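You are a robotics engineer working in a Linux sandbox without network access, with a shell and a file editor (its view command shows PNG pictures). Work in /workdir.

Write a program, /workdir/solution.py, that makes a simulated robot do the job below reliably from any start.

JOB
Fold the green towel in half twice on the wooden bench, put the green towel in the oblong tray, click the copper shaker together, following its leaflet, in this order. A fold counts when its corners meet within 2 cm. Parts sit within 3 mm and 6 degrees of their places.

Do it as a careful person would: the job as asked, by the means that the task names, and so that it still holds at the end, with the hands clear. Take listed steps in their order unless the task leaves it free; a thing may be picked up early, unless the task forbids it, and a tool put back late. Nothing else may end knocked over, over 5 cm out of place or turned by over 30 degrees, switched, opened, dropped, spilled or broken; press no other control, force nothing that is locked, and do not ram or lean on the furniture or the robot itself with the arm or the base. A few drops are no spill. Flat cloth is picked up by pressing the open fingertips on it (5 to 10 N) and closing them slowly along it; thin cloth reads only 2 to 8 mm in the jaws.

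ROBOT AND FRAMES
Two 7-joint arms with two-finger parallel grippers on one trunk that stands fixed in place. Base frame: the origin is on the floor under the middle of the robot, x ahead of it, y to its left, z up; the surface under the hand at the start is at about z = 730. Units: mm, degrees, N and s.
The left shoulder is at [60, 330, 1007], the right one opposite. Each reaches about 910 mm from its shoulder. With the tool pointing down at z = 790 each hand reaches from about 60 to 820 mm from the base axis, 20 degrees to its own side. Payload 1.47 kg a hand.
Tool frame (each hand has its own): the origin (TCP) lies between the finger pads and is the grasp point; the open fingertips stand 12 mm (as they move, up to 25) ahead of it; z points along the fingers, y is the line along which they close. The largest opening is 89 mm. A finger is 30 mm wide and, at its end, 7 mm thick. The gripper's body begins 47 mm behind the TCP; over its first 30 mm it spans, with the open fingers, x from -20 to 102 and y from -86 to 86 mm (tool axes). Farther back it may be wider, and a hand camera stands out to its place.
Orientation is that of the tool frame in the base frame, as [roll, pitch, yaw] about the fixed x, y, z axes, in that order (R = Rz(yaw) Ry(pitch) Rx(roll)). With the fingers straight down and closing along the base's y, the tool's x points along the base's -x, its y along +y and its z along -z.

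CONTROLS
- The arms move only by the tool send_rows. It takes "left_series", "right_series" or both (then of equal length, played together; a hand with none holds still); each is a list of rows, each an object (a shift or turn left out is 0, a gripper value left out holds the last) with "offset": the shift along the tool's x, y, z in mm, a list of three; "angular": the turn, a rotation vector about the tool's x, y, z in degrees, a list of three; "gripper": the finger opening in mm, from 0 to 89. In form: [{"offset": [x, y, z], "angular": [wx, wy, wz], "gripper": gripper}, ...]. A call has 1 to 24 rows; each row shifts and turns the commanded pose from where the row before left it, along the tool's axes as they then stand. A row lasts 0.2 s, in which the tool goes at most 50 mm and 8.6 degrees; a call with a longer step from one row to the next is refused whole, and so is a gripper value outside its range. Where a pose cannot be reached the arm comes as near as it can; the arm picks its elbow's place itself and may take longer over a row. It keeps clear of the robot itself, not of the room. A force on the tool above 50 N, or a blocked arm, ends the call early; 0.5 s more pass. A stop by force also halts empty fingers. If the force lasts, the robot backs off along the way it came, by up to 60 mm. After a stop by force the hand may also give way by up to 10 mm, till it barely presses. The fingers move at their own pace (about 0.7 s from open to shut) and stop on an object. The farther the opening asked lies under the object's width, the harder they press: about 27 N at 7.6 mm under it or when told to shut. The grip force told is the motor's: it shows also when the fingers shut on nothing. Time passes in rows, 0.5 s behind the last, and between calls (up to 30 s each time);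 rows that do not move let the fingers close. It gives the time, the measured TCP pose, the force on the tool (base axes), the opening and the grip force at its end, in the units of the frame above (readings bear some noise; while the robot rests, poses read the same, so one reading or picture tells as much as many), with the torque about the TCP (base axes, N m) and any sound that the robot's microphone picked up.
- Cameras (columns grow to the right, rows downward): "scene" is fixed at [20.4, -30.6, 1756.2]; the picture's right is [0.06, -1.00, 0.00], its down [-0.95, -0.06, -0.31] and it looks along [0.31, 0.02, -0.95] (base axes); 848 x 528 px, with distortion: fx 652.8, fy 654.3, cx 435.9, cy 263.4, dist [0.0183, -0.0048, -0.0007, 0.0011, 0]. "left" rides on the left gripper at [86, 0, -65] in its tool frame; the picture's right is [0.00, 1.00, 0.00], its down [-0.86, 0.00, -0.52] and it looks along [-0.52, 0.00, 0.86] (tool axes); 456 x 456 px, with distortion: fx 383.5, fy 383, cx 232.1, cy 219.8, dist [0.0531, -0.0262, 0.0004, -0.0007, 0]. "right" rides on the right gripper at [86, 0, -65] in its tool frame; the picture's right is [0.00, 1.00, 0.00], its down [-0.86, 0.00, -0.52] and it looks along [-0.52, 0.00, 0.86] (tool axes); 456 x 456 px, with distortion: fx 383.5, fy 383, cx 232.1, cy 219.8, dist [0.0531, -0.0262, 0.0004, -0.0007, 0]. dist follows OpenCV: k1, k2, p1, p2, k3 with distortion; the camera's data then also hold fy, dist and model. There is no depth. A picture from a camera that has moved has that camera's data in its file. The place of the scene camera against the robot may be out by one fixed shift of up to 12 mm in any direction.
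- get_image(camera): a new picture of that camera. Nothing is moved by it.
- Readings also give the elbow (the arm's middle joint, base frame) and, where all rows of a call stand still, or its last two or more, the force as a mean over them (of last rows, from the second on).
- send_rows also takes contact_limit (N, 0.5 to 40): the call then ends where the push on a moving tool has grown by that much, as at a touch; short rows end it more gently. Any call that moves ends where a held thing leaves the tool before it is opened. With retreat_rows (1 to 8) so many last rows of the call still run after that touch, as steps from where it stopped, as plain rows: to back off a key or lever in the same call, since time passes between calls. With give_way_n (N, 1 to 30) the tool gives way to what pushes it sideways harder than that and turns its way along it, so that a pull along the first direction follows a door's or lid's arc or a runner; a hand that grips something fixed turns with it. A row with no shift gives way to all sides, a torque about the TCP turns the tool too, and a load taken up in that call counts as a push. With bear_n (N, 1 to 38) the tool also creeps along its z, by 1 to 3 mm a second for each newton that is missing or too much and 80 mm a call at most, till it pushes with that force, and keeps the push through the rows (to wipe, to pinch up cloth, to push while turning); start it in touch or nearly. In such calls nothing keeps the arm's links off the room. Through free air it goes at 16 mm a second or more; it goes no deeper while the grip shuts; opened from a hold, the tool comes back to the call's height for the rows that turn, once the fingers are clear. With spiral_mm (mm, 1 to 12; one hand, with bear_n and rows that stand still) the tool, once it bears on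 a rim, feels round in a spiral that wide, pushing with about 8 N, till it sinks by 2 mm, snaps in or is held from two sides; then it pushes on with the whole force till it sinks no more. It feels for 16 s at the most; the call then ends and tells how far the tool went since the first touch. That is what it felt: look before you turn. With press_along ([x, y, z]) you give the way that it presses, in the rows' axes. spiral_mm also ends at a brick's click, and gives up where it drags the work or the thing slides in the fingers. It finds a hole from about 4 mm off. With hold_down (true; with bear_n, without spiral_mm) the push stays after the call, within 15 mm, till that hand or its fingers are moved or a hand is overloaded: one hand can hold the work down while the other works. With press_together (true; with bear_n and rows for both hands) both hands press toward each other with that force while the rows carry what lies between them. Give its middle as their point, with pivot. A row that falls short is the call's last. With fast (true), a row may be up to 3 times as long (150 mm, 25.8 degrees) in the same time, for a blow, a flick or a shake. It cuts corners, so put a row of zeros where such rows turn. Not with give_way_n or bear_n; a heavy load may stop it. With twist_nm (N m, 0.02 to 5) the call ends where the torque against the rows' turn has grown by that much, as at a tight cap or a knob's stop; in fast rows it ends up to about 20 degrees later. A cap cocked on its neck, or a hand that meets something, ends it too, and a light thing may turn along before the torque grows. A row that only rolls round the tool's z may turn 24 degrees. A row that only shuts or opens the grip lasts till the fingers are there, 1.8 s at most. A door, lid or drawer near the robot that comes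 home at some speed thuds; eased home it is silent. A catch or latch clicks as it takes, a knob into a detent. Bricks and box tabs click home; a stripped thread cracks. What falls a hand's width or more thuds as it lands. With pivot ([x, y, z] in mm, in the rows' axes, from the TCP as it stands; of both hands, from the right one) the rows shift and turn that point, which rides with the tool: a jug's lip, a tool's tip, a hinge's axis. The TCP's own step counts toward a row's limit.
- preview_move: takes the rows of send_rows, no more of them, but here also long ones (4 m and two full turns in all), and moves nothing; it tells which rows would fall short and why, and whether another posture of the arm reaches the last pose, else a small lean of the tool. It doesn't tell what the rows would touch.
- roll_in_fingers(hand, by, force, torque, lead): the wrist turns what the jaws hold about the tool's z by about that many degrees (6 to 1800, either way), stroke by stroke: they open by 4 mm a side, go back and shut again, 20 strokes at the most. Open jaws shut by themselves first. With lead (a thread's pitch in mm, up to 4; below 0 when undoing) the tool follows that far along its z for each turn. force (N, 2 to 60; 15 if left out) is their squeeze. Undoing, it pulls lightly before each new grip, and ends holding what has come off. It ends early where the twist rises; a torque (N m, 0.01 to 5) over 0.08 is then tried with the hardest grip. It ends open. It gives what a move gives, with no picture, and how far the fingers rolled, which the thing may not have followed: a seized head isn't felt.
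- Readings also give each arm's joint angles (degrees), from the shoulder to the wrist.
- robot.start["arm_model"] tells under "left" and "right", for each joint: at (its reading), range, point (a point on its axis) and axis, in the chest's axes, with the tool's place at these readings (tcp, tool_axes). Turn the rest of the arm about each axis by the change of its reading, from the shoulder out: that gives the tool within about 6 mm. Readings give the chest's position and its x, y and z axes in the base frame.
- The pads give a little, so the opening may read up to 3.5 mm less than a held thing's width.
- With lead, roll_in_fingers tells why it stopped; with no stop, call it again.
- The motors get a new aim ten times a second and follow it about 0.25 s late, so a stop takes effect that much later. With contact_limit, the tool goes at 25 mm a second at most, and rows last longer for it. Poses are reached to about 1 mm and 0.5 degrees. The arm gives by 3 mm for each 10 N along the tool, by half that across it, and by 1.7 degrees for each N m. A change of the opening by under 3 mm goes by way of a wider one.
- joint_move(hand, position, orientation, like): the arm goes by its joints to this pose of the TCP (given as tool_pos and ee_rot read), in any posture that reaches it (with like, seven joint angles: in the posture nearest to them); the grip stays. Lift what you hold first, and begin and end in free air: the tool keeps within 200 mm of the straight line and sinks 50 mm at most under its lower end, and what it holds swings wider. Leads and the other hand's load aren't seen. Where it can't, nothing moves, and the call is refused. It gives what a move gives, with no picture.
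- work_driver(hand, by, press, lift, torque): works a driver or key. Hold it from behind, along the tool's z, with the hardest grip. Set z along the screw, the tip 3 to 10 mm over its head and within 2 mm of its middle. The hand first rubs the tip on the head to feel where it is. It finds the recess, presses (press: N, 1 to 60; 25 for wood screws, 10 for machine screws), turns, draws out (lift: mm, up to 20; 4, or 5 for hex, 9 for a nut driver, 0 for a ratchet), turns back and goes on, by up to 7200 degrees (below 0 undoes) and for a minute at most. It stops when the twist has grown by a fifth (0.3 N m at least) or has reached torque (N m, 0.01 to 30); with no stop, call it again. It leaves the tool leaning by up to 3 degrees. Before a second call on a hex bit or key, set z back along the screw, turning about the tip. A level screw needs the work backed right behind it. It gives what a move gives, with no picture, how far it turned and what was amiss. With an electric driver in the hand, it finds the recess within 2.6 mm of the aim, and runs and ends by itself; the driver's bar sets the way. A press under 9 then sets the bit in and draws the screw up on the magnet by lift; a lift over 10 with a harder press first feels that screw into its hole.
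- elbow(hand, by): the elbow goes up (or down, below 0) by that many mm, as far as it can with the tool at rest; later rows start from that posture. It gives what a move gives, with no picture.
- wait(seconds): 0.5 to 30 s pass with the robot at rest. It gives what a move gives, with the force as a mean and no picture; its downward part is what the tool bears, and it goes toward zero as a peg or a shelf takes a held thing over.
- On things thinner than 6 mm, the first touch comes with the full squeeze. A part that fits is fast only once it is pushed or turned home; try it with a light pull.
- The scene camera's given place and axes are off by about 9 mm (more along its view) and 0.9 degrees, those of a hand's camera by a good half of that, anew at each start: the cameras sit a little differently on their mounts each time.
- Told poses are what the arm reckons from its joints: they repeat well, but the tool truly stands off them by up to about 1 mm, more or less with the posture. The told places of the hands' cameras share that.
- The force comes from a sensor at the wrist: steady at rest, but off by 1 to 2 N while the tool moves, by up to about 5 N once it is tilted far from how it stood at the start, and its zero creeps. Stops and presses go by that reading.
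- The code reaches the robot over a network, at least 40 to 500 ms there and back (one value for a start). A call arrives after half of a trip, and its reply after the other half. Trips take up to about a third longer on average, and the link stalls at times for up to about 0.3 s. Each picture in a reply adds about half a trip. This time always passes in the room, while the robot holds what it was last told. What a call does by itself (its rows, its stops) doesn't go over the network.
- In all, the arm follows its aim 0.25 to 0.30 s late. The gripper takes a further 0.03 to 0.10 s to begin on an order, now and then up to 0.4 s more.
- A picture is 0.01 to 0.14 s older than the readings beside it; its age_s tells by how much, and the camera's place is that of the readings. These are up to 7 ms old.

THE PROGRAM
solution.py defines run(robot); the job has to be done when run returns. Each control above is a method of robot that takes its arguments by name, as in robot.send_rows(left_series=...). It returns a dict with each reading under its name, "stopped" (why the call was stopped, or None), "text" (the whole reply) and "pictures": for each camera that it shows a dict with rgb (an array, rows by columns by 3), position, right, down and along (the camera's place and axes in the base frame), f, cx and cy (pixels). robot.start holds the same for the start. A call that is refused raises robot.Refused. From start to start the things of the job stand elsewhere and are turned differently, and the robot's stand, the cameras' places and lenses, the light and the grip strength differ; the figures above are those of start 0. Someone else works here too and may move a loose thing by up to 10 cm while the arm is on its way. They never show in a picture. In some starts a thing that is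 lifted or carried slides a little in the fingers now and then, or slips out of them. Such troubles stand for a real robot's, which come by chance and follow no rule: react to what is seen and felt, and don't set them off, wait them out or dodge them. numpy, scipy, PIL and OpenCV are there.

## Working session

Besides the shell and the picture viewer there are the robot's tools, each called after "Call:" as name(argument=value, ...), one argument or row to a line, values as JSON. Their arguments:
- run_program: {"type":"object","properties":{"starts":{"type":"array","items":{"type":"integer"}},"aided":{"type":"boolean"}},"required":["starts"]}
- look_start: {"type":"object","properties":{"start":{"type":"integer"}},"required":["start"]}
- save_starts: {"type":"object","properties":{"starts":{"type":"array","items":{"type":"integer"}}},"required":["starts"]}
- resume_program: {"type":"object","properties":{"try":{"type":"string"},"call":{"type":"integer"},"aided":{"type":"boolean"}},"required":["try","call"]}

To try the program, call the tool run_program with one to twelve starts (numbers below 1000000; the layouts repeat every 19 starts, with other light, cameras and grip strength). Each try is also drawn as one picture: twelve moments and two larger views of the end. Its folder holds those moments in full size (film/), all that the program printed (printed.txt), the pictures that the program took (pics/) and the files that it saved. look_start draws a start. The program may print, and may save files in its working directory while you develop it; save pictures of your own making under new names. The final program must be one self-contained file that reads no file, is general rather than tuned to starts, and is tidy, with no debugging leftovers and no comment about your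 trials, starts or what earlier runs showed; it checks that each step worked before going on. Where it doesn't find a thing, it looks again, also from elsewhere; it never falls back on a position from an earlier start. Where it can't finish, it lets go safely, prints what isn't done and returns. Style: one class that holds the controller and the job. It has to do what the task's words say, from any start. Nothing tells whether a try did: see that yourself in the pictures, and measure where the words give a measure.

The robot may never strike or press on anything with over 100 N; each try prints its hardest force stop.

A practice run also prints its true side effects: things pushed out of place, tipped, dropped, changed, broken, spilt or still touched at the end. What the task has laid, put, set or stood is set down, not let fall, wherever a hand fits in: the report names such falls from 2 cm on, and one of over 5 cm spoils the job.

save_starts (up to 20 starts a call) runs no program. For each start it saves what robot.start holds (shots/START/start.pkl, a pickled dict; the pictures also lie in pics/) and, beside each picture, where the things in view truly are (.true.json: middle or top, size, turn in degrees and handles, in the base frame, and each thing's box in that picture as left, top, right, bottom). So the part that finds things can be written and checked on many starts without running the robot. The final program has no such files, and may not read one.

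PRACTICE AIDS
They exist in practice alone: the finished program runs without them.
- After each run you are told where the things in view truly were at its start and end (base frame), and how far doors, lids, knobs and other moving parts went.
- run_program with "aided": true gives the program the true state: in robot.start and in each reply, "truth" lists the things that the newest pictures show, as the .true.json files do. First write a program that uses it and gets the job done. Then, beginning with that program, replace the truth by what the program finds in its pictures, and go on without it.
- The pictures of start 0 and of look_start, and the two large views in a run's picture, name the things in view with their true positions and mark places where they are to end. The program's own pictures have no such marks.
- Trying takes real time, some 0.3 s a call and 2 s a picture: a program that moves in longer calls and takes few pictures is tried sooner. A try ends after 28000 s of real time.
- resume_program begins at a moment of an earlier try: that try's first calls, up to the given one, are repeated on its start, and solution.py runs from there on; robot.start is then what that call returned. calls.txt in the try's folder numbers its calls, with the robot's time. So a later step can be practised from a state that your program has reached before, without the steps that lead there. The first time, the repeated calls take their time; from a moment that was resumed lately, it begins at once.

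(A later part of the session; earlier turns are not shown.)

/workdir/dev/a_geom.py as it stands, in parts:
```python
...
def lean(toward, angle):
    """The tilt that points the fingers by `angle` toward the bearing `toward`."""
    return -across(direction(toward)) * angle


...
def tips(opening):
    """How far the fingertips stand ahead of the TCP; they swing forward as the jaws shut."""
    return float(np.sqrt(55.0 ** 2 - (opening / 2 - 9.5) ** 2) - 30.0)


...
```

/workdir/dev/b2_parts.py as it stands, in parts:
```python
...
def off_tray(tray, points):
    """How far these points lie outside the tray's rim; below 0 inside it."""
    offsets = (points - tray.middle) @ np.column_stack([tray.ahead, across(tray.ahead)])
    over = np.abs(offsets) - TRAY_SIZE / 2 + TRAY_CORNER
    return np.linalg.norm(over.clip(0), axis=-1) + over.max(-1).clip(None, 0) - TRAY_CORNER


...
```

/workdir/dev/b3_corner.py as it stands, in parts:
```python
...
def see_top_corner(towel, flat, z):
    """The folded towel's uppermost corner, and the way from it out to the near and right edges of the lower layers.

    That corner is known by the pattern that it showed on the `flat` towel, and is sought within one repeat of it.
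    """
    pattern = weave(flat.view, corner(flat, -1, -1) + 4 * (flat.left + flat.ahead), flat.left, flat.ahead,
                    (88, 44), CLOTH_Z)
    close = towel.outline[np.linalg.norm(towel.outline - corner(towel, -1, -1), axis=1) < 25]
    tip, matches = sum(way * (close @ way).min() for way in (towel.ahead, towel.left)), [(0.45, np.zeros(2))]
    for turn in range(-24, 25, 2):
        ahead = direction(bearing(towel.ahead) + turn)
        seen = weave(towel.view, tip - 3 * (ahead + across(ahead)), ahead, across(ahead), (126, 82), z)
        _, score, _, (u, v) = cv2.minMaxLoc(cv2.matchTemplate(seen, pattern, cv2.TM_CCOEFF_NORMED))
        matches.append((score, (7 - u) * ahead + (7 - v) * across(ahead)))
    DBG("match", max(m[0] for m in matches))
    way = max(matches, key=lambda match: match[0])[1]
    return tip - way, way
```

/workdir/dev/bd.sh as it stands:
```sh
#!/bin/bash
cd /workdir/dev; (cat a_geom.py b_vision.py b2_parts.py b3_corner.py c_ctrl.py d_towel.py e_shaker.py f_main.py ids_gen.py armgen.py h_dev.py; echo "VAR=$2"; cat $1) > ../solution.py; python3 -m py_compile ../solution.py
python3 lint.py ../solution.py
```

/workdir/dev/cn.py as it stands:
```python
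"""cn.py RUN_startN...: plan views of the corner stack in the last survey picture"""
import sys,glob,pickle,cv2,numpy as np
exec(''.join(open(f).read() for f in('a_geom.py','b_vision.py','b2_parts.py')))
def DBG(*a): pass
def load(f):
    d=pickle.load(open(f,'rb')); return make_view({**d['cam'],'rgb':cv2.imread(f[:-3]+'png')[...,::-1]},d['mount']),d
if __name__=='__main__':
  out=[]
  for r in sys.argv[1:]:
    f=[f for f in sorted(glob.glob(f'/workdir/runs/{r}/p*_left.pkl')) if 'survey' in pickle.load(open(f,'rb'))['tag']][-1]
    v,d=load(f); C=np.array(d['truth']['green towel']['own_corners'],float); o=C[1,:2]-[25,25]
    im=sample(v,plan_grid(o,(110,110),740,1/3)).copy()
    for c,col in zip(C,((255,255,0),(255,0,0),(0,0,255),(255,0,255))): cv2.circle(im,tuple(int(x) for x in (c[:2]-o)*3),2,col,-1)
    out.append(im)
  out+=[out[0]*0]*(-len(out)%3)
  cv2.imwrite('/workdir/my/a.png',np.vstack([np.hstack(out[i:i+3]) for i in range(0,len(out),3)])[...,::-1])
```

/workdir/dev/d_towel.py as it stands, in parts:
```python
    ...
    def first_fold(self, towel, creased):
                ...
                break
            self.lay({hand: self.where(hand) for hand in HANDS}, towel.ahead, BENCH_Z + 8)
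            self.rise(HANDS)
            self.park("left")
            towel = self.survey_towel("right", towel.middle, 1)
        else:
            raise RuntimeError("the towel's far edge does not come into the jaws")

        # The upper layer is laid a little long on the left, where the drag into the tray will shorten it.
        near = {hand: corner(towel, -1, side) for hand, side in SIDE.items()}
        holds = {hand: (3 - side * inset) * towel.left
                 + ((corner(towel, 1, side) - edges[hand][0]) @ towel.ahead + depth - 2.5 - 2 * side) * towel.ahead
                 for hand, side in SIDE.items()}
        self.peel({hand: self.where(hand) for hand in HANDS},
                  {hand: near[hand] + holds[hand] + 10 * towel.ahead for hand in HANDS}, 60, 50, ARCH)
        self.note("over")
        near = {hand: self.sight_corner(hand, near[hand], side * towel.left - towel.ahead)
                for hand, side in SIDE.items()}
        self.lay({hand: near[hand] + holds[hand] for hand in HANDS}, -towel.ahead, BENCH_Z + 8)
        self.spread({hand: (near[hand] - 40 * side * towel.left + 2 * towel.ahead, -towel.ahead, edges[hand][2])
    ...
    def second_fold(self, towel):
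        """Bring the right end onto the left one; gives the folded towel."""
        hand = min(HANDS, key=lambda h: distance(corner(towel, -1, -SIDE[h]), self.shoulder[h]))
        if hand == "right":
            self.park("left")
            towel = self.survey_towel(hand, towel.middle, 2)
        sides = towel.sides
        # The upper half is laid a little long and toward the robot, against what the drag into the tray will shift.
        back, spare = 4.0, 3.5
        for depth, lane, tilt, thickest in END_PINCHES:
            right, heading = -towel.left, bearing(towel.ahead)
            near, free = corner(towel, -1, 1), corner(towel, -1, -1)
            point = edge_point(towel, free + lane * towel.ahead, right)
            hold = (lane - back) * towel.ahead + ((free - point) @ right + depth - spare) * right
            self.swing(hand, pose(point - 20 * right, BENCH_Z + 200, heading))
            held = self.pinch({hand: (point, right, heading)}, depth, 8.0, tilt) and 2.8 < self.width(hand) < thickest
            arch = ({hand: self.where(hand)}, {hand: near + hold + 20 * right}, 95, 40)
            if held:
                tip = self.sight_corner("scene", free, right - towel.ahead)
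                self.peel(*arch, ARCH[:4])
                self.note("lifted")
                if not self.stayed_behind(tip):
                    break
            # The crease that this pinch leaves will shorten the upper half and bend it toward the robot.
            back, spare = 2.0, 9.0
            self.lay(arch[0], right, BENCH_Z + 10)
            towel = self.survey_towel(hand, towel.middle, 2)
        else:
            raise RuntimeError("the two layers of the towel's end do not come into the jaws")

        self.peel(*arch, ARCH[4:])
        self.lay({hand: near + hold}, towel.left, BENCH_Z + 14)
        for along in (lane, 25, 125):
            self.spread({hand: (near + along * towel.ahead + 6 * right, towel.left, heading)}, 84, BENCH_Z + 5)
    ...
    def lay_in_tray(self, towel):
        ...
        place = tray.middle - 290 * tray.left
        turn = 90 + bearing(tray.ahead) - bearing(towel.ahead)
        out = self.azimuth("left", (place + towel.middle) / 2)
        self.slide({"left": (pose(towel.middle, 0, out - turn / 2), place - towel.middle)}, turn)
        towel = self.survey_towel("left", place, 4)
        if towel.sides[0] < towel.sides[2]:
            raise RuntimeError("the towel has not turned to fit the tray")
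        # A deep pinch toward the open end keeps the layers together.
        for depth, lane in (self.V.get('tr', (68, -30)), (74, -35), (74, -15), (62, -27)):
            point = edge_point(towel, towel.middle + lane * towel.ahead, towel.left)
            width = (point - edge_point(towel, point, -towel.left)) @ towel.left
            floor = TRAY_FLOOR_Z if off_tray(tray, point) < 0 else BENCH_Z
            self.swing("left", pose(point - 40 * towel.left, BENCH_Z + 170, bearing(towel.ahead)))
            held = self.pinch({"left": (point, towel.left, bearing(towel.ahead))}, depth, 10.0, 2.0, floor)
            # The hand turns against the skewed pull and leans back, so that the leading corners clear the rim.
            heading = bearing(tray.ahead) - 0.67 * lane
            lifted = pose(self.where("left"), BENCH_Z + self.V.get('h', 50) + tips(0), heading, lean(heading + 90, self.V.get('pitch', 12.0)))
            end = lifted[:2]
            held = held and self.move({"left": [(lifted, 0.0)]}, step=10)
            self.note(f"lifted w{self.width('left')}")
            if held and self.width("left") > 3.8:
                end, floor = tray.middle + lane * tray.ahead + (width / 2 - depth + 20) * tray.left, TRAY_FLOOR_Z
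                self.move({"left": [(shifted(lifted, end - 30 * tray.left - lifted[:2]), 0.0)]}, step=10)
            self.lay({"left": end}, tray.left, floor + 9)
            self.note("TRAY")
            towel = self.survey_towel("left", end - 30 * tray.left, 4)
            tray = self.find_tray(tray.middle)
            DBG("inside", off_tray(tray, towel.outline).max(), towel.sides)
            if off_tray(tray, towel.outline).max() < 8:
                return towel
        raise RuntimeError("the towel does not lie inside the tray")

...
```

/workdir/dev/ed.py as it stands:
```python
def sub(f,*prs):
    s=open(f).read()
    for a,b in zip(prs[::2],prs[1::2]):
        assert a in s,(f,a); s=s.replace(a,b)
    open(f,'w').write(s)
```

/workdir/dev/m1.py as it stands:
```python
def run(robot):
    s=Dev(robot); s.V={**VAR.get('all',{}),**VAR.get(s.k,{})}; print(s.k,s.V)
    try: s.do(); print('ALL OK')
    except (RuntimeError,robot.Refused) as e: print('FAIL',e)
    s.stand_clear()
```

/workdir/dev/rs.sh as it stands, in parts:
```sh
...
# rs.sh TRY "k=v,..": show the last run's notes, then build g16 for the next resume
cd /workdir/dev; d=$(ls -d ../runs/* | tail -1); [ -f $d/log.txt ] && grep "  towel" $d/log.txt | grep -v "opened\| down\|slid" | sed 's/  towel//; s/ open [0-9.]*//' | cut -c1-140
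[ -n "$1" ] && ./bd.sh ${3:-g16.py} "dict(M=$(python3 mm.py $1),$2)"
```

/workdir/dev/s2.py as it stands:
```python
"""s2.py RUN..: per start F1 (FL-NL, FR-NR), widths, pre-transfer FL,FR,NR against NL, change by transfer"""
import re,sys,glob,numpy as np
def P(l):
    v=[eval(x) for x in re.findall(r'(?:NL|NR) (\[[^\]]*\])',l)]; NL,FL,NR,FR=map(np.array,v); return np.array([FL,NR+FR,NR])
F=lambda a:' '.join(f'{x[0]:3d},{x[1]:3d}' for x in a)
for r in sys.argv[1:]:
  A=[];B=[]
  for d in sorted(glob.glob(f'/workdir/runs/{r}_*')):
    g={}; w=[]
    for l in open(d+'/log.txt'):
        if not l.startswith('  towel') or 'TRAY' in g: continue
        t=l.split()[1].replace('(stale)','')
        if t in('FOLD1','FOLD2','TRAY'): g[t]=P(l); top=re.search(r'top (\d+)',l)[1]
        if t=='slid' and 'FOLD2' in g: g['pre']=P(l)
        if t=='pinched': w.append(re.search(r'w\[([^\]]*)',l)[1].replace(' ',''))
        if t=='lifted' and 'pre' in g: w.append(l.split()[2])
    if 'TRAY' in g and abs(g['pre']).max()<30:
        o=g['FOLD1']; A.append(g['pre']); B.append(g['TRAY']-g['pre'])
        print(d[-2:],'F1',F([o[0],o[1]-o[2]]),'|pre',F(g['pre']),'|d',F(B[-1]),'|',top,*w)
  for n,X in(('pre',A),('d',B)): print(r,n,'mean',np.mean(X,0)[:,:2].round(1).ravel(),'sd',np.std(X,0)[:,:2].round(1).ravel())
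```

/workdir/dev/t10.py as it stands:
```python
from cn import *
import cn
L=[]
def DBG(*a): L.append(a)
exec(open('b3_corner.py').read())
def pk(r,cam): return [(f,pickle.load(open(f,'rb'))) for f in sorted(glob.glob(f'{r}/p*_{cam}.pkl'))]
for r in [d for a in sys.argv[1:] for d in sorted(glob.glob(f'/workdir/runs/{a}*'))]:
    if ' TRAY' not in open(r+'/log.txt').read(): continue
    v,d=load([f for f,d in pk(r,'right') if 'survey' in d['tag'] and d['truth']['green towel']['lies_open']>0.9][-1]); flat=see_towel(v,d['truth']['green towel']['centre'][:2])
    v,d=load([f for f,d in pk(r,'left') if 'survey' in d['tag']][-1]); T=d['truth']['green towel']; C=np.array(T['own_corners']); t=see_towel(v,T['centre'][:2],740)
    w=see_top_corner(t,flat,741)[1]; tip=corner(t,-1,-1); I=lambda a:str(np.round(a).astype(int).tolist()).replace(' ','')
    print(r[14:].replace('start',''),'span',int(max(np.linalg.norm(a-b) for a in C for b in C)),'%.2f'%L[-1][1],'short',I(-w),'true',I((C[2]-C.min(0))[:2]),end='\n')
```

```bash
cd /workdir/dev; python3 s2.py 028 029 031 032 035 040 052 2>&1 | grep -v "mean\|Warn\|ret = \|return" | awk '{print}' | cut -c1-130
```

```text
t1 F1  -2,  2   0,  7 |pre  -2, -2   3,-20   9,-20 |d  -7, 17  -9, 15 -10, 15 | 765 2.9,2.9 8.0 7.2 w4.8
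13 F1   5,  5   3, 10 |pre  -5,  5   1,  5   4,  1 |d  -2, 10   0,  8  -2, 10 | 774 3.2,3.2 10.8 7.5 w4.0
15 F1   2,  6  -4, 10 |pre  -5,  2   3,-14   6,-12 |d  -6, 17  -4, 19  -3, 18 | 775 3.1,2.7 8.0 7.1 w4.4
18 F1   2,  6   1, 10 |pre  -5,  1  17, 26  10,-10 |d  -8, 17  -7, 19  -7, 25 | 776 3.6,3.6 0.0 10.8 9.1 w7.2
t3 F1   2,  4  -1,  9 |pre  -4,  2   4, -9   3, -3 |d  -3, 10  -5, 16  -5, 17 | 772 3.3,3.5 7.3 5.5 w4.4
t6 F1  -3, -1   0,  6 |pre   0, -4  -1, -9   5,-10 |d  -6, 17  -6, 17  -6, 20 | 778 2.7,3.9 8.2 11.3 w11.3
t1 F1 -10, -1  -6,  6 |pre   0,-11  -3,-25  10,-23 |d  -2, -1  -4, -3  -5, -5 | 753 2.9,2.9 10.9 4.0 5.1 3.5 w3.5
12 F1  -9, -1  -6,  8 |pre   1, -9  -4,-10   2, -6 |d  -4, 11  -5, 11  -5, 11 | 761 2.8,3.2 6.4 7.6 w7.1
18 F1  -8,  1  -4,  7 |pre  -1, -8  -5,-18  -1,-16 |d  -7, 12  -5,  9  -2,  7 | 777 4.4,4.0 6.5 7.2 w6.1
t9 F1 -11,  0  -7,  6 |pre  -1,-11  -5,-17   2,-13 |d  -5,  9  -5, 22  -8, 42 | 771 4.3,3.6 6.9 10.8 w10.8
t1 F1  -7, -2   0,  5 |pre   1, -7   2, -5   8, -6 |d  -3,  4  -3,  2  -3,  4 | 770 3.2,2.9 6.4 6.4 w6.4
14 F1 -10,  2 -10,  7 |pre  -2,-13  -8, -7  -1,  0 |d   0, -1   1,  1   1, -1 | 767 2.8,2.8 7.1 3.7 w3.7
16 F1  -7, -3  -1,  7 |pre   1, -7   2,-12   0, -4 |d  -2,  3  -2,  5   0,  1 | 774 3.5,4.0 6.4 5.1 w5.1
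17 F1  -5,  1  -5,  6 |pre  -1, -6  -6,  1  -1,  6 |d   1,  0   1, -1   1, -1 | 754 3.4,2.7 8.4 10.3 w10.3
t7 F1  -8,  0  -4,  6 |pre   0, -8   2,-13  14,-12 |d  -4, 10  -4, 11  -4, 10 | 770 4.0,4.0 11.2 10.0 4.8 6.4 w6.0
t1 F1  -4,  3  -7,  8 |pre  -2, -5 -12, -6  -7,  0 |d  -2,  3  -2,  4   0, -2 | 775 2.9,2.9 8.3 6.7 w5.6
11 F1 -10,  0  -9,  6 |pre  -1, -9  -9, -4  -1,  1 |d  -4,  6  -5,  6  -3,  4 | 760 2.9,2.9 9.0 9.0 w7.7
17 F1 -10, -2  -4,  3 |pre   1,-10   1,-13   7,-11 |d  -4, 12  -5, 11  -5, 12 | 760 4.2,3.0 7.2 7.6 w7.2
18 F1  -6,  0  -1,  6 |pre   1, -7  -2, -5   6, -7 |d  -4,  6  -3,  4  -3,  4 | 771 4.0,4.0 8.4 11.6 w10.8
t2 F1  -5,  3  -9, 11 |pre  -3, -5 -10, -2  -4,  7 |d  -2,  3  -3,  2  -3,  0 | 767 2.8,4.0 7.6 8.8 w7.6
t4 F1 -12,  1 -10,  7 |pre  -2,-12  -4,-10   3, -3 |d  -1, 14  -1, 14   2, 16 | 766 4.0,2.9 5.6 12.0 w10.4
t6 F1 -13, -2  -6,  3 |pre  -1,-13  -6,-13   1, -5 |d  -4, 19  -5, 20  -5, 14 | 765 3.5,4.3 6.6 7.0 w7.0
t8 F1  -6,  0  -4,  8 |pre   0, -6   2, -7   6, -5 |d  -4,  4  -5,  7  -4,  7 | 768 2.7,2.7 7.1 12.8 w12.1
t9 F1  -8,  0  -4,  6 |pre   0, -8  -5, -6   2, -1 |d  -3,  8  -2,  7  -2,  5 | 764 4.1,3.2 7.1 8.8 w7.1
t0 F1 -11, -1  -6,  4 |pre   1,-13  -3, -8   3, -2 |d  -5,  9  -6, 11  -8, 11 | 777 3.2,3.6 7.2 8.0 w7.2
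12 F1  -6, -2  -1,  6 |pre   2, -6   2, -3   8, -2 |d  -4,  5  -3,  4  -4,  9 | 773 2.8,3.2 6.4 9.2 w7.1
13 F1  -3, -1   1,  7 |pre   0, -4   0,  2   4,  2 |d  -3,  9   0, 19  -1, 23 | 768 5.2,4.5 8.5 10.5 w10.0
16 F1  -4,  2  -4,  9 |pre  -2, -4   6,-14  17,-14 |d  -4,  4  -6,  9  -9, 11 | 779 2.9,2.9 10.9 3.5 8.3 w5.1
t3 F1  -8, -2  -6,  9 |pre   1,-10   0,-11   4, -6 |d  -4, 10  -4,  9  -2,  7 | 770 3.3,4.4 6.8 11.2 w6.8
t5 F1  -7, -2   1,  4 |pre   2, -7  -4, -8   2, -7 |d  -6, 11  -9, 16 -10, 15 | 778 2.7,2.7 4.4 10.5 w9.9
t7 F1  -3,  4  -7, 10 |pre  -4, -4  -8,  0  -4,  6 |d  -3,  5  -5,  4  -4,  3 | 769 4.4,4.0 6.0 9.2 w6.4
Traceback (most recent call last):
  File "/workdir/dev/s2.py", line 20, in <module>
IndexError: invalid index to scalar variable.
```

```bash
cd /workdir/dev; for k in 086_start29 069_start48 060_start29; do echo == $k; grep "  towel\|dbg s\|PIC\|dbg free" ../runs/$k/log.txt | sed -n '/freed\|slack/,/FOLD2/p' | sed 's/  towel//; s/ open [0-9.]*//' | cut -c1-120 | head -22; done; cat t15.py
```

```text
== 086_start29
 freed NL [320, 313, 731] FL-NL [296, 4, 0] NR-NL [12, -422, 0] FR-NR [297, 39, 1] top 745 span 512 512
#60 PIC p014_left view_from_above<find_tray
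#64 PIC p015_right view_from_above<survey_towel
   dbg free 12.52
   dbg slack 32.92
 slid ((1.0, -33.0), (0.0, 0.0)) NL [321, 304, 731] FL-NL [295, 10, 0] NR-NL [6, -422, 0] FR-NR [297, 13, 1] top 733 spa
#74 PIC p016_right view_from_above<survey_towel
   dbg slack 1.95
 pinched w[2.9, 4.3] NL [326, 305, 731] FL-NL [261, -1, 14] NR-NL [4, -422, 0] FR-NR [260, 15, 2] top 746 span 493 493
 over NL [323, 307, 731] FL-NL [39, -8, 59] NR-NL [-1, -423, 0] FR-NR [49, 4, 45] top 790 span 424 423
#81 PIC p017_left sight_corner<first_fold
#82 PIC p018_right sight_corner<first_fold
 down NL [328, 307, 731] FL-NL [31, -5, 19] NR-NL [-23, -421, 0] FR-NR [56, 4, 7] top 752 span 422 422
 opened NL [327, 306, 731] FL-NL [45, -6, 18] NR-NL [-22, -420, 0] FR-NR [67, 5, 4] top 754 span 421 421
 FOLD1 NL [329, 306, 731] FL-NL [-30, -6, 5] NR-NL [-25, -419, 0] FR-NR [1, 7, 15] top 747 span 420 420
#93 PIC p019_left view_from_above<survey_towel
   dbg sides [293.17 296.24 418.03] [156.05 142.41 410.  ]
 pinched w[11.2] NL [329, 304, 731] FL-NL [-30, -6, 5] NR-NL [-12, -410, 2] FR-NR [9, 7, 31] top 764 span 410 410
 down NL [329, 304, 731] FL-NL [-30, -6, 5] NR-NL [-12, -407, 2] FR-NR [5, 8, 30] top 763 span 407 407
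 opened NL [329, 304, 731] FL-NL [-30, -6, 5] NR-NL [-19, -416, 0] FR-NR [-4, 6, 15] top 749 span 416 416
#103 PIC p020_left view_from_above<survey_towel
 pinched w[4.0] NL [329, 304, 731] FL-NL [-30, -6, 5] NR-NL [-2, -411, 2] FR-NR [-11, 10, 21] top 760 span 411 411
== 069_start48
 freed NL [322, 315, 731] FL-NL [299, -6, 0] NR-NL [9, -423, 0] FR-NR [298, 34, 1] top 744 span 508 508
#61 PIC p014_left view_from_above<find_tray
#65 PIC p015_right view_from_above<survey_towel
   dbg free 13.26
   dbg slack 37.98
 slid ((1.0, -38.0), (0.0, 0.0)) NL [323, 301, 731] FL-NL [294, 8, 0] NR-NL [3, -420, 0] FR-NR [297, 10, 1] top 735 span
#75 PIC p016_right view_from_above<survey_towel
   dbg slack 2.98
 pinched w[2.9, 2.9] NL [324, 302, 731] FL-NL [269, 5, 0] NR-NL [4, -422, 0] FR-NR [261, 12, 1] top 745 span 503 503
 over NL [311, 303, 731] FL-NL [58, 1, 45] NR-NL [2, -423, 0] FR-NR [59, 6, 45] top 790 span 430 428
#82 PIC p017_left sight_corner<first_fold
#83 PIC p018_right sight_corner<first_fold
 down NL [311, 303, 731] FL-NL [34, 1, 5] NR-NL [2, -422, 0] FR-NR [39, 4, 6] top 750 span 424 424
 opened NL [311, 302, 731] FL-NL [7, 0, 16] NR-NL [2, -421, 0] FR-NR [19, 4, 16] top 748 span 421 421
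 FOLD1 NL [313, 303, 731] FL-NL [0, 1, 12] NR-NL [-2, -421, 0] FR-NR [11, 4, 13] top 746 span 422 422
#94 PIC p019_left view_from_above<survey_towel
   dbg sides [293.06 297.14 419.  ] [142.06 146.17 423.  ]
 pinched w[6.4] NL [313, 298, 731] FL-NL [0, 1, 12] NR-NL [13, -410, 9] FR-NR [5, 7, 6] top 757 span 411 411
#99 PIC p020_scene sight_corner<second_fold
#101 PIC p021_scene second_fold<do
 lifted NL [313, 299, 731] FL-NL [0, 1, 12] NR-NL [4, -327, 57] FR-NR [8, -2, 10] top 819 span 336 330
 down NL [314, 304, 731] FL-NL [-4, 1, 7] NR-NL [4, -58, 14] FR-NR [5, 4, 10] top 777 span 60 60
== 060_start29
   dbg slack -0.08
   dbg slack -0.08
 flat NL [319, 304, 731] FL-NL [294, 12, 0] NR-NL [6, -421, 0] FR-NR [298, 14, 1] top 733 span 520 520
 pinched w[2.9, 3.6] NL [321, 304, 731] FL-NL [265, 6, 7] NR-NL [6, -423, 0] FR-NR [270, 20, 3] top 747 span 501 501
 over NL [313, 304, 731] FL-NL [49, -4, 52] NR-NL [0, -422, 0] FR-NR [64, 7, 46] top 790 span 424 422
#9 PIC p002_left sight_corner<first_fold
#10 PIC p003_right sight_corner<first_fold
 down NL [306, 300, 731] FL-NL [45, 4, 13] NR-NL [8, -418, 0] FR-NR [41, 6, 6] top 752 span 424 424
 opened NL [306, 299, 731] FL-NL [-10, 0, 14] NR-NL [8, -417, 0] FR-NR [11, 3, 16] top 748 span 418 417
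 FOLD1 NL [308, 301, 731] FL-NL [-9, 0, 14] NR-NL [2, -418, 0] FR-NR [5, 3, 11] top 747 span 418 418
#22 PIC p004_left view_from_above<survey_towel
   dbg sides [293.38 296.38 416.1 ] [140.06 144.22 416.04]
"""t15.py RUN_startN:pic...: plan views 280 mm wide with true corners (FL yellow, NL cyan, NR blue, FR magenta)"""
import sys
exec(open('cn.py').read().split("if __name__")[0])
out=[]
for a in sys.argv[1:]:
    r,n=a.split(':'); f=glob.glob(f'/workdir/runs/{r}/p{int(n):03d}_*.pkl')[0]
    v,d=load(f); t=d['truth']['green towel']; C=np.array(t['own_corners'],float); m=np.array(t['centre'][:2])
    if t['lies_open']>.4: m=m-[0,110]
    o=m-140; k=1.2
    im=sample(v,plan_grid(o,(280,280),738,1/k)).copy()
    for c,col in zip(C,((255,255,0),(0,255,255),(0,0,255),(255,0,255))): cv2.circle(im,tuple(int(x) for x in (c[:2]-o)*k),2,col,-1)
    out.append(im)
out+=[out[0]*0]*(-len(out)%4)
cv2.imwrite('/workdir/my/a.png',np.vstack([np.hstack(out[i:i+4]) for i in range(0,len(out),4)])[...,::-1])
```

```bash
cd /workdir/dev; python3 - <<'E'
from ed import sub
sub('b3_corner.py','(126, 82)','(126, 78)',"matches.append((score, (7","matches.append((score - v / 200, (7")
sub('d_towel.py',
"# The upper layer is laid a little long on the left, where the drag into the tray will shorten it.",
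"# The upper layer is laid a little long on the left: drooping over the lower one, it keeps that from creeping.",
"(3 - side * inset) * towel.left","(1 - side * inset) * towel.left",
"depth - 2.5 - 2 * side)","depth - 2.5 - 4 * side)",
"        # The upper half is laid a little long and toward the robot, against what the drag into the tray will shift.\n        back, spare = 4.0, 3.5\n",
"        # The upper half is laid a little long, as the drag into the tray will shorten it.\n        spare = 5.5\n",
"(lane - back) * towel.ahead","lane * towel.ahead",
"            # The crease that this pinch leaves will shorten the upper half and bend it toward the robot.\n            back, spare = 2.0, 9.0\n",
"            # The crease that this pinch leaves will shorten it further.\n            spare = 10.0\n",
"self.V.get('tr', (68, -30))","self.V.get('tr', (66, -22))",
"BENCH_Z + self.V.get('h', 50) + tips(0), heading, lean(heading + 90, self.V.get('pitch', 12.0)))","BENCH_Z + 52 + tips(0), heading)",
"# The hand turns against the skewed pull and leans back, so that the leading corners clear the rim.","# The hand turns against the skewed pull.",
"(width / 2 - depth + 20)","(width / 2 - depth + 18)",
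"if off_tray(tray, towel.outline).max() < 8:","if off_tray(tray, towel.outline).max() < 12:")
E
python3 t10.py 084 086| paste - - | cut -c1-120; ./bd.sh m1.py "{'all':dict(shaker=0),**{k:dict(tr=(66,-12)) for k in range(1,38,2)}}"; python3 mock.py 13 035 | tail -3
```

```text
084_40 span 103 0.45 short [0,0] true [46,0]	084_42 span 8 0.72 short [10,0] true [7,1]
084_50 span 55 0.66 short [20,28] true [29,0]	084_51 span 12 0.62 short [14,-2] true [9,0]
084_52 span 16 0.59 short [21,0] true [15,0]	084_53 span 11 0.67 short [12,0] true [8,1]
084_54 span 23 0.72 short [10,0] true [5,0]	084_55 span 11 0.75 short [9,0] true [4,2]
084_56 span 12 0.67 short [17,2] true [12,3]	084_57 span 24 0.73 short [16,15] true [18,18]
084_58 span 23 0.66 short [24,9] true [21,9]	084_66 span 10 0.93 short [8,6] true [8,0]
086_26 span 33 0.75 short [17,5] true [20,0]	086_27 span 16 0.86 short [14,9] true [15,8]
086_28 span 7 0.89 short [2,6] true [1,5]	086_29 span 44 0.92 short [14,0] true [14,0]
086_30 span 11 0.86 short [3,11] true [5,9]	086_31 span 16 0.94 short [8,4] true [10,0]
086_32 span 13 0.85 short [6,14] true [7,11]	086_33 span 19 0.78 short [18,2] true [18,1]
086_34 span 28 0.78 short [12,1] true [11,0]	086_36 span 8 0.90 short [6,5] true [5,3]
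086_37 span 20 0.45 short [0,0] true [0,18]	
mock calls 137
```

Call:
run_program(
  starts=[19,20,21,22,23,24,25,26,30,34,35,37],
  aided=true,
)

```text
start 19: the program ran to its end; ended at 218 s after 109 calls; force stops 0; side effects: none; picture: runs/087_start19/film.png
truly, at the start (base frame, mm): green towel middle [405.0, 29.0, 731.0], its own corners [[563.0, 244.0, 731.0], [262.0, 247.0, 731.0], [254.0, -176.0, 731.0], [554.0, -179.0, 732.0]], 100% lying open; wooden bench top [499.0, -251.0, 730.0], turned 90.0 degrees; tray top [375.0, 375.0, 734.0], turned -90.0 degrees; shaker boot middle [414.0, -257.0, 739.0], turned 8.0 degrees; shaker tin middle [443.0, -345.0, 774.0], turned -84.0 degrees; strainer middle [294.0, -267.0, 737.0], turned 77.0 degrees; shaker dome middle [514.0, -225.0, 751.0], turned 74.0 degrees; shaker cap middle [264.0, -369.0, 739.0], turned -141.0 degrees; blue box inner wall middle [378.0, -451.0, 731.0], turned to 0.0 degrees (shut 90.0, open 0.0); blue box wall top middle [378.0, -478.0, 731.0], turned to -0.0 degrees (shut 90.0, open 0.0); brandy middle [562.0, -430.0, 739.0], turned -90.0 degrees; blue box front wall middle [378.0, -505.0, 731.0], turned to -0.0 degrees (shut 90.0, open 0.0); blue box left front ear middle [494.0, -504.0, 731.0], turned to -0.0 degrees (shut 90.0, open 0.0); shaker leaflet middle [702.0, -170.0, 863.0], turned -90.0 degrees; curacao middle [562.0, -535.0, 739.0], turned -90.0 degrees; blue box right front ear middle [263.0, -504.0, 731.0], turned to -0.0 degrees (shut 90.0, open 0.0)
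truly, at the end (base frame, mm): green towel middle [376.0, 380.0, 742.0], its own corners [[280.0, 311.0, 737.0], [284.0, 311.0, 735.0], [286.0, 308.0, 742.0], [273.0, 308.0, 738.0]], 24% lying open; wooden bench top [499.0, -251.0, 730.0], turned 90.0 degrees; tray top [375.0, 375.0, 734.0], turned -90.0 degrees; shaker boot middle [414.0, -257.0, 739.0], turned 8.0 degrees; shaker tin middle [443.0, -345.0, 774.0], turned -84.0 degrees; strainer middle [294.0, -267.0, 737.0], turned 77.0 degrees; shaker dome middle [514.0, -225.0, 751.0], turned 74.0 degrees; shaker cap middle [264.0, -369.0, 739.0], turned -141.0 degrees; ring handle middle [355.0, 580.0, 760.0], turned 90.0 degrees; blue box right front ear middle [263.0, -504.0, 731.0], turned to -0.0 degrees (shut 90.0, open 0.0); blue box wall top middle [378.0, -478.0, 731.0], turned to -0.0 degrees (shut 90.0, open 0.0); blue box inner wall middle [378.0, -451.0, 731.0], turned to 0.0 degrees (shut 90.0, open 0.0); blue box front wall middle [378.0, -505.0, 731.0], turned to -0.0 degrees (shut 90.0, open 0.0); oblong tray middle [375.0, 375.0, 740.0], turned -90.0 degrees; green shot cup middle [440.0, 580.0, 758.0], turned 90.0 degrees; blue box right side middle [263.0, -616.0, 731.0], turned to 0.0 degrees (shut 90.0, open 0.0)
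truly, parts that move: blue box inner wall turns from 90 (shut) to 0 (open) degrees: 0 at the start, 0 to 0 on the way, 0 at the end; blue box wall top turns from 90 (shut) to 0 (open) degrees: -0 at the start, -0 to -0 on the way, -0 at the end; blue box front wall turns from 90 (shut) to 0 (open) degrees: -0 at the start, -0 to -0 on the way, -0 at the end; blue box left front ear turns from 90 (shut) to 0 (open) degrees: -0 at the start, -0 to -0 on the way, -0 at the end; blue box right front ear turns from 90 (shut) to 0 (open) degrees: -0 at the start, -0 to -0 on the way, -0 at the end; blue box right side turns from 90 (shut) to 0 (open) degrees: 0 at the start, 0 to 0 on the way, 0 at the end; blue box left side turns from 90 (shut) to 0 (open) degrees: 0 at the start, 0 to 0 on the way, 0 at the end

start 20: the program ran to its end; ended at 223 s after 110 calls; force stops 0; side effects: none; picture: runs/087_start20/film.png
truly, at the start (base frame, mm): green towel middle [537.0, 39.0, 731.0], its own corners [[690.0, 255.0, 731.0], [390.0, 253.0, 731.0], [390.0, -170.0, 731.0], [690.0, -166.0, 732.0]], 100% lying open; wooden bench top [649.0, -251.0, 730.0], turned 90.0 degrees; shaker boot middle [499.0, -354.0, 739.0], turned -81.0 degrees; shaker tin middle [654.0, -279.0, 774.0], turned 81.0 degrees; strainer middle [495.0, -266.0, 737.0], turned -4.0 degrees; shaker dome middle [405.0, -267.0, 751.0], turned -80.0 degrees; shaker cap middle [381.0, -362.0, 739.0], turned -176.0 degrees; blue box right front ear middle [413.0, -504.0, 731.0], turned to -0.0 degrees (shut 90.0, open 0.0); blue box inner wall middle [528.0, -451.0, 731.0], turned to 0.0 degrees (shut 90.0, open 0.0); blue box wall top middle [528.0, -478.0, 731.0], turned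 to -0.0 degrees (shut 90.0, open 0.0); blue box front wall middle [528.0, -505.0, 731.0], turned to -0.0 degrees (shut 90.0, open 0.0); blue box right side middle [413.0, -616.0, 731.0], turned to 0.0 degrees (shut 90.0, open 0.0); blue box left front ear middle [644.0, -504.0, 731.0], turned to -0.0 degrees (shut 90.0, open 0.0); blue box middle [528.0, -616.0, 731.0], turned -180.0 degrees; oblong tray middle [541.0, 354.0, 740.0], turned -89.0 degrees; brandy middle [712.0, -429.0, 739.0], turned -90.0 degrees
truly, at the end (base frame, mm): green towel middle [544.0, 361.0, 744.0], its own corners [[453.0, 288.0, 737.0], [455.0, 291.0, 735.0], [454.0, 295.0, 740.0], [447.0, 289.0, 739.0]], 22% lying open; wooden bench top [649.0, -251.0, 730.0], turned 90.0 degrees; tray top [541.0, 355.0, 734.0], turned -90.0 degrees; shaker boot middle [499.0, -354.0, 739.0], turned -81.0 degrees; shaker tin middle [654.0, -279.0, 774.0], turned 81.0 degrees; strainer middle [495.0, -266.0, 737.0], turned -4.0 degrees; shaker dome middle [405.0, -267.0, 751.0], turned -80.0 degrees; shaker cap middle [381.0, -362.0, 739.0], turned -176.0 degrees; blue box right front ear middle [413.0, -504.0, 731.0], turned to -0.0 degrees (shut 90.0, open 0.0); blue box right side middle [413.0, -616.0, 731.0], turned to 0.0 degrees (shut 90.0, open 0.0); ring handle middle [505.0, 580.0, 760.0], turned 90.0 degrees; blue box wall top middle [528.0, -478.0, 731.0], turned to -0.0 degrees (shut 90.0, open 0.0); blue box inner wall middle [528.0, -451.0, 731.0], turned to 0.0 degrees (shut 90.0, open 0.0); blue box front wall middle [528.0, -505.0, 731.0], turned to -0.0 degrees (shut 90.0, open 0.0); oblong tray middle [541.0, 355.0, 740.0], turned -90.0 degrees; cover ring middle [505.0, 655.0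, 736.0], turned 90.0 degrees
truly, parts that move: blue box right front ear turns from 90 (shut) to 0 (open) degrees: -0 at the start, -0 to -0 on the way, -0 at the end; blue box inner wall turns from 90 (shut) to 0 (open) degrees: 0 at the start, 0 to 0 on the way, 0 at the end; blue box wall top turns from 90 (shut) to 0 (open) degrees: -0 at the start, -0 to -0 on the way, -0 at the end; blue box front wall turns from 90 (shut) to 0 (open) degrees: -0 at the start, -0 to -0 on the way, -0 at the end; blue box right side turns from 90 (shut) to 0 (open) degrees: 0 at the start, 0 to 0 on the way, 0 at the end; blue box left front ear turns from 90 (shut) to 0 (open) degrees: -0 at the start, -0 to -0 on the way, -0 at the end; blue box right back ear turns from 90 (shut) to 0 (open) degrees: 0 at the start, 0 to 0 on the way, 0 at the end

start 21: the program ran to its end; ended at 233 s after 110 calls; force stops 0; side effects: none; picture: runs/087_start21/film.png
truly, at the start (base frame, mm): green towel middle [505.0, 29.0, 731.0], its own corners [[663.0, 244.0, 731.0], [362.0, 247.0, 731.0], [354.0, -176.0, 731.0], [654.0, -179.0, 732.0]], 100% lying open; wooden bench top [599.0, -251.0, 730.0], turned 90.0 degrees; tray top [499.0, 364.0, 734.0], turned -93.0 degrees; shaker boot middle [463.0, -249.0, 739.0], turned -140.0 degrees; shaker tin middle [456.0, -364.0, 774.0], turned 99.0 degrees; strainer middle [349.0, -268.0, 737.0], turned 23.0 degrees; shaker dome middle [591.0, -318.0, 751.0], turned -44.0 degrees; shaker cap middle [616.0, -224.0, 739.0], turned 118.0 degrees; blue box inner wall middle [478.0, -451.0, 731.0], turned to 0.0 degrees (shut 90.0, open 0.0); blue box wall top middle [478.0, -478.0, 731.0], turned to -0.0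 degrees (shut 90.0, open 0.0); brandy middle [662.0, -429.0, 739.0], turned -90.0 degrees; blue box front wall middle [478.0, -505.0, 731.0], turned to -0.0 degrees (shut 90.0, open 0.0); blue box left front ear middle [594.0, -504.0, 731.0], turned to -0.0 degrees (shut 90.0, open 0.0); blue box right front ear middle [363.0, -504.0, 731.0], turned to -0.0 degrees (shut 90.0, open 0.0); oblong tray middle [499.0, 364.0, 740.0], turned -93.0 degrees; curacao middle [662.0, -534.0, 739.0], turned -90.0 degrees
truly, at the end (base frame, mm): green towel middle [503.0, 370.0, 743.0], its own corners [[402.0, 306.0, 736.0], [408.0, 310.0, 735.0], [399.0, 311.0, 742.0], [395.0, 306.0, 738.0]], 24% lying open; wooden bench top [599.0, -251.0, 730.0], turned 90.0 degrees; tray top [499.0, 366.0, 734.0], turned -93.0 degrees; shaker boot middle [463.0, -249.0, 739.0], turned -140.0 degrees; shaker tin middle [456.0, -364.0, 774.0], turned 99.0 degrees; strainer middle [349.0, -268.0, 737.0], turned 23.0 degrees; shaker dome middle [591.0, -318.0, 751.0], turned -44.0 degrees; shaker cap middle [616.0, -224.0, 739.0], turned 118.0 degrees; blue box right front ear middle [363.0, -504.0, 731.0], turned to -0.0 degrees (shut 90.0, open 0.0); ring handle middle [455.0, 580.0, 760.0], turned 90.0 degrees; blue box right side middle [363.0, -616.0, 731.0], turned to 0.0 degrees (shut 90.0, open 0.0); blue box wall top middle [478.0, -478.0, 731.0], turned to -0.0 degrees (shut 90.0, open 0.0); blue box inner wall middle [478.0, -451.0, 731.0], turned to 0.0 degrees (shut 90.0, open 0.0); blue box front wall middle [478.0, -505.0, 731.0], turned to -0.0 degrees (shut 90.0, open 0.0); oblong tray middle [499.0, 366.0, 740.0], turned -93.0 degrees; blue box middle [478.0, -616.0, 731.0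], turned -180.0 degrees
truly, parts that move: blue box inner wall turns from 90 (shut) to 0 (open) degrees: 0 at the start, 0 to 0 on the way, 0 at the end; blue box wall top turns from 90 (shut) to 0 (open) degrees: -0 at the start, -0 to -0 on the way, -0 at the end; blue box front wall turns from 90 (shut) to 0 (open) degrees: -0 at the start, -0 to -0 on the way, -0 at the end; blue box left front ear turns from 90 (shut) to 0 (open) degrees: -0 at the start, -0 to -0 on the way, -0 at the end; blue box right front ear turns from 90 (shut) to 0 (open) degrees: -0 at the start, -0 to -0 on the way, -0 at the end; blue box right side turns from 90 (shut) to 0 (open) degrees: 0 at the start, 0 to 0 on the way, 0 at the end; blue box right back ear turns from 90 (shut) to 0 (open) degrees: 0 at the start, 0 to 0 on the way, 0 at the end; blue box back wall turns from 90 (shut) to 0 (open) degrees: -0 at the start, -0 to -0 on the way, -0 at the end

start 22: the program ran to its end; ended at 273 s after 114 calls; force stops 0; side effects: none; picture: runs/087_start22/film.png
truly, at the start (base frame, mm): green towel middle [616.0, -54.0, 731.0], its own corners [[773.0, 161.0, 731.0], [473.0, 163.0, 731.0], [466.0, -259.0, 731.0], [765.0, -261.0, 732.0]], 100% lying open; wooden bench top [699.0, -351.0, 730.0], turned 90.0 degrees; tray top [644.0, 276.0, 734.0], turned -91.0 degrees; shaker boot middle [609.0, -368.0, 739.0], turned -37.0 degrees; shaker tin middle [680.0, -458.0, 774.0], turned 104.0 degrees; strainer middle [471.0, -418.0, 737.0], turned 136.0 degrees; shaker dome middle [703.0, -371.0, 751.0], turned 80.0 degrees; shaker cap middle [550.0, -462.0, 739.0], turned 114.0 degrees; blue box inner wall middle [578.0, -551.0, 731.0],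 turned to 0.0 degrees (shut 90.0, open 0.0); blue box right front ear middle [463.0, -604.0, 731.0], turned to -0.0 degrees (shut 90.0, open 0.0); blue box wall top middle [578.0, -578.0, 731.0], turned to -0.0 degrees (shut 90.0, open 0.0); blue box front wall middle [578.0, -605.0, 731.0], turned to -0.0 degrees (shut 90.0, open 0.0); blue box left front ear middle [694.0, -604.0, 731.0], turned to -0.0 degrees (shut 90.0, open 0.0); brandy middle [762.0, -529.0, 739.0], turned -90.0 degrees; oblong tray middle [644.0, 276.0, 740.0], turned -91.0 degrees; blue box middle [578.0, -716.0, 731.0], turned -180.0 degrees
truly, at the end (base frame, mm): green towel middle [647.0, 281.0, 745.0], its own corners [[558.0, 213.0, 736.0], [558.0, 217.0, 735.0], [561.0, 214.0, 742.0], [549.0, 211.0, 737.0]], 22% lying open; wooden bench top [699.0, -351.0, 730.0], turned 90.0 degrees; tray top [644.0, 276.0, 734.0], turned -91.0 degrees; shaker boot middle [609.0, -368.0, 739.0], turned -37.0 degrees; shaker tin middle [680.0, -458.0, 774.0], turned 104.0 degrees; strainer middle [471.0, -418.0, 737.0], turned 136.0 degrees; shaker dome middle [703.0, -371.0, 751.0], turned 80.0 degrees; shaker cap middle [550.0, -462.0, 739.0], turned 114.0 degrees; blue box right front ear middle [463.0, -604.0, 731.0], turned to -0.0 degrees (shut 90.0, open 0.0); ring handle middle [555.0, 480.0, 760.0], turned 90.0 degrees; cover ring middle [555.0, 555.0, 736.0], turned 90.0 degrees; blue box inner wall middle [578.0, -551.0, 731.0], turned to 0.0 degrees (shut 90.0, open 0.0); blue box right side middle [463.0, -716.0, 731.0], turned to 0.0 degrees (shut 90.0, open 0.0); blue box wall top middle [578.0, -578.0, 731.0], turned to -0.0 degrees (shut 90.0, open 0.0); blue box front wall middle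 [578.0, -605.0, 731.0], turned to -0.0 degrees (shut 90.0, open 0.0); green shot cup middle [640.0, 480.0, 758.0], turned 90.0 degrees
truly, parts that move: blue box inner wall turns from 90 (shut) to 0 (open) degrees: 0 at the start, 0 to 0 on the way, 0 at the end; blue box right front ear turns from 90 (shut) to 0 (open) degrees: -0 at the start, -0 to -0 on the way, -0 at the end; blue box wall top turns from 90 (shut) to 0 (open) degrees: -0 at the start, -0 to -0 on the way, -0 at the end; blue box front wall turns from 90 (shut) to 0 (open) degrees: -0 at the start, -0 to -0 on the way, -0 at the end; blue box left front ear turns from 90 (shut) to 0 (open) degrees: -0 at the start, -0 to -0 on the way, -0 at the end; blue box right side turns from 90 (shut) to 0 (open) degrees: 0 at the start, 0 to 0 on the way, 0 at the end

start 23: the program ran to its end; ended at 223 s after 109 calls; force stops 0; side effects: none; picture: runs/087_start23/film.png
truly, at the start (base frame, mm): green towel middle [455.0, 29.0, 731.0], its own corners [[613.0, 244.0, 731.0], [312.0, 247.0, 731.0], [304.0, -176.0, 731.0], [604.0, -179.0, 732.0]], 100% lying open; wooden bench top [549.0, -251.0, 730.0], turned 90.0 degrees; tray top [427.0, 360.0, 734.0], turned -93.0 degrees; shaker boot middle [462.0, -243.0, 739.0], turned 174.0 degrees; shaker tin middle [525.0, -385.0, 774.0], turned 73.0 degrees; strainer middle [342.0, -294.0, 737.0], turned 156.0 degrees; shaker dome middle [570.0, -266.0, 751.0], turned 119.0 degrees; shaker cap middle [361.0, -215.0, 739.0], turned -96.0 degrees; blue box inner wall middle [428.0, -451.0, 731.0], turned to 0.0 degrees (shut 90.0, open 0.0); blue box wall top middle [428.0, -478.0, 731.0], turned to -0.0 degrees (shut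 90.0, open 0.0); blue box front wall middle [428.0, -505.0, 731.0], turned to -0.0 degrees (shut 90.0, open 0.0); brandy middle [612.0, -430.0, 739.0], turned -90.0 degrees; blue box right front ear middle [313.0, -504.0, 731.0], turned to -0.0 degrees (shut 90.0, open 0.0); blue box left front ear middle [544.0, -504.0, 731.0], turned to -0.0 degrees (shut 90.0, open 0.0); curacao middle [612.0, -535.0, 739.0], turned -90.0 degrees; shaker leaflet middle [737.0, -161.0, 863.0], turned -89.0 degrees
truly, at the end (base frame, mm): green towel middle [434.0, 370.0, 743.0], its own corners [[334.0, 310.0, 737.0], [339.0, 311.0, 735.0], [329.0, 315.0, 742.0], [323.0, 313.0, 739.0]], 23% lying open; wooden bench top [549.0, -251.0, 730.0], turned 90.0 degrees; tray top [428.0, 368.0, 734.0], turned -95.0 degrees; shaker boot middle [462.0, -243.0, 739.0], turned 174.0 degrees; shaker tin middle [525.0, -385.0, 774.0], turned 73.0 degrees; strainer middle [342.0, -294.0, 737.0], turned 156.0 degrees; shaker dome middle [570.0, -266.0, 751.0], turned 119.0 degrees; shaker cap middle [361.0, -215.0, 739.0], turned -96.0 degrees; blue box right front ear middle [313.0, -504.0, 731.0], turned to -0.0 degrees (shut 90.0, open 0.0); ring handle middle [405.0, 580.0, 760.0], turned 90.0 degrees; blue box wall top middle [428.0, -478.0, 731.0], turned to -0.0 degrees (shut 90.0, open 0.0); blue box inner wall middle [428.0, -451.0, 731.0], turned to 0.0 degrees (shut 90.0, open 0.0); blue box front wall middle [428.0, -505.0, 731.0], turned to -0.0 degrees (shut 90.0, open 0.0); blue box right side middle [313.0, -616.0, 731.0], turned to 0.0 degrees (shut 90.0, open 0.0); oblong tray middle [428.0, 368.0, 740.0], turned -95.0 degrees; green shot cup middle [490.0, 580.0, 758.0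], turned 90.0 degrees
truly, parts that move: blue box inner wall turns from 90 (shut) to 0 (open) degrees: 0 at the start, 0 to 0 on the way, 0 at the end; blue box wall top turns from 90 (shut) to 0 (open) degrees: -0 at the start, -0 to -0 on the way, -0 at the end; blue box front wall turns from 90 (shut) to 0 (open) degrees: -0 at the start, -0 to -0 on the way, -0 at the end; blue box right front ear turns from 90 (shut) to 0 (open) degrees: -0 at the start, -0 to -0 on the way, -0 at the end; blue box left front ear turns from 90 (shut) to 0 (open) degrees: -0 at the start, -0 to -0 on the way, -0 at the end; blue box right side turns from 90 (shut) to 0 (open) degrees: 0 at the start, 0 to 0 on the way, 0 at the end; blue box right back ear turns from 90 (shut) to 0 (open) degrees: 0 at the start, 0 to 0 on the way, 0 at the end

start 24: the program ran to its end; ended at 219 s after 109 calls; force stops 0; side effects: none; picture: runs/087_start24/film.png
truly, at the start (base frame, mm): green towel middle [517.0, 37.0, 731.0], its own corners [[670.0, 255.0, 731.0], [370.0, 252.0, 731.0], [370.0, -171.0, 731.0], [670.0, -168.0, 732.0]], 100% lying open; wooden bench top [599.0, -251.0, 730.0], turned 90.0 degrees; tray top [504.0, 363.0, 734.0], turned -89.0 degrees; shaker boot middle [503.0, -258.0, 739.0], turned 57.0 degrees; shaker tin middle [540.0, -371.0, 774.0], turned 102.0 degrees; strainer middle [405.0, -259.0, 737.0], turned -152.0 degrees; shaker dome middle [603.0, -280.0, 751.0], turned 75.0 degrees; shaker cap middle [369.0, -358.0, 739.0], turned -136.0 degrees; blue box inner wall middle [478.0, -451.0, 731.0], turned to 0.0 degrees (shut 90.0, open 0.0); blue box wall top middle [478.0, -478.0, 731.0], turned to -0.0 degrees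 (shut 90.0, open 0.0); blue box front wall middle [478.0, -505.0, 731.0], turned to -0.0 degrees (shut 90.0, open 0.0); blue box right front ear middle [363.0, -504.0, 731.0], turned to -0.0 degrees (shut 90.0, open 0.0); brandy middle [662.0, -429.0, 739.0], turned -90.0 degrees; blue box left front ear middle [594.0, -504.0, 731.0], turned to -0.0 degrees (shut 90.0, open 0.0); shaker leaflet middle [783.0, -135.0, 863.0], turned -86.0 degrees; curacao middle [662.0, -534.0, 739.0], turned -90.0 degrees
truly, at the end (base frame, mm): green towel middle [506.0, 376.0, 743.0], its own corners [[417.0, 300.0, 736.0], [420.0, 298.0, 735.0], [420.0, 299.0, 741.0], [410.0, 300.0, 738.0]], 23% lying open; wooden bench top [599.0, -251.0, 730.0], turned 90.0 degrees; tray top [504.0, 367.0, 734.0], turned -90.0 degrees; shaker boot middle [503.0, -258.0, 739.0], turned 57.0 degrees; shaker tin middle [540.0, -371.0, 774.0], turned 102.0 degrees; strainer middle [405.0, -259.0, 737.0], turned -152.0 degrees; shaker dome middle [603.0, -280.0, 751.0], turned 75.0 degrees; shaker cap middle [369.0, -358.0, 739.0], turned -136.0 degrees; blue box right front ear middle [363.0, -504.0, 731.0], turned to -0.0 degrees (shut 90.0, open 0.0); ring handle middle [455.0, 580.0, 760.0], turned 90.0 degrees; blue box right side middle [363.0, -616.0, 731.0], turned to 0.0 degrees (shut 90.0, open 0.0); blue box wall top middle [478.0, -478.0, 731.0], turned to -0.0 degrees (shut 90.0, open 0.0); blue box inner wall middle [478.0, -451.0, 731.0], turned to 0.0 degrees (shut 90.0, open 0.0); blue box front wall middle [478.0, -505.0, 731.0], turned to -0.0 degrees (shut 90.0, open 0.0); oblong tray middle [504.0, 367.0, 740.0], turned -90.0 degrees; blue box middle [478.0, -616.0, 731.0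], turned -180.0 degrees
truly, parts that move: blue box inner wall turns from 90 (shut) to 0 (open) degrees: 0 at the start, 0 to 0 on the way, 0 at the end; blue box wall top turns from 90 (shut) to 0 (open) degrees: -0 at the start, -0 to -0 on the way, -0 at the end; blue box front wall turns from 90 (shut) to 0 (open) degrees: -0 at the start, -0 to -0 on the way, -0 at the end; blue box right front ear turns from 90 (shut) to 0 (open) degrees: -0 at the start, -0 to -0 on the way, -0 at the end; blue box left front ear turns from 90 (shut) to 0 (open) degrees: -0 at the start, -0 to -0 on the way, -0 at the end; blue box right side turns from 90 (shut) to 0 (open) degrees: 0 at the start, 0 to 0 on the way, 0 at the end; blue box right back ear turns from 90 (shut) to 0 (open) degrees: 0 at the start, 0 to 0 on the way, 0 at the end

start 25: the program ran to its end; ended at 334 s after 154 calls; force stops 0; side effects: none; picture: runs/087_start25/film.png
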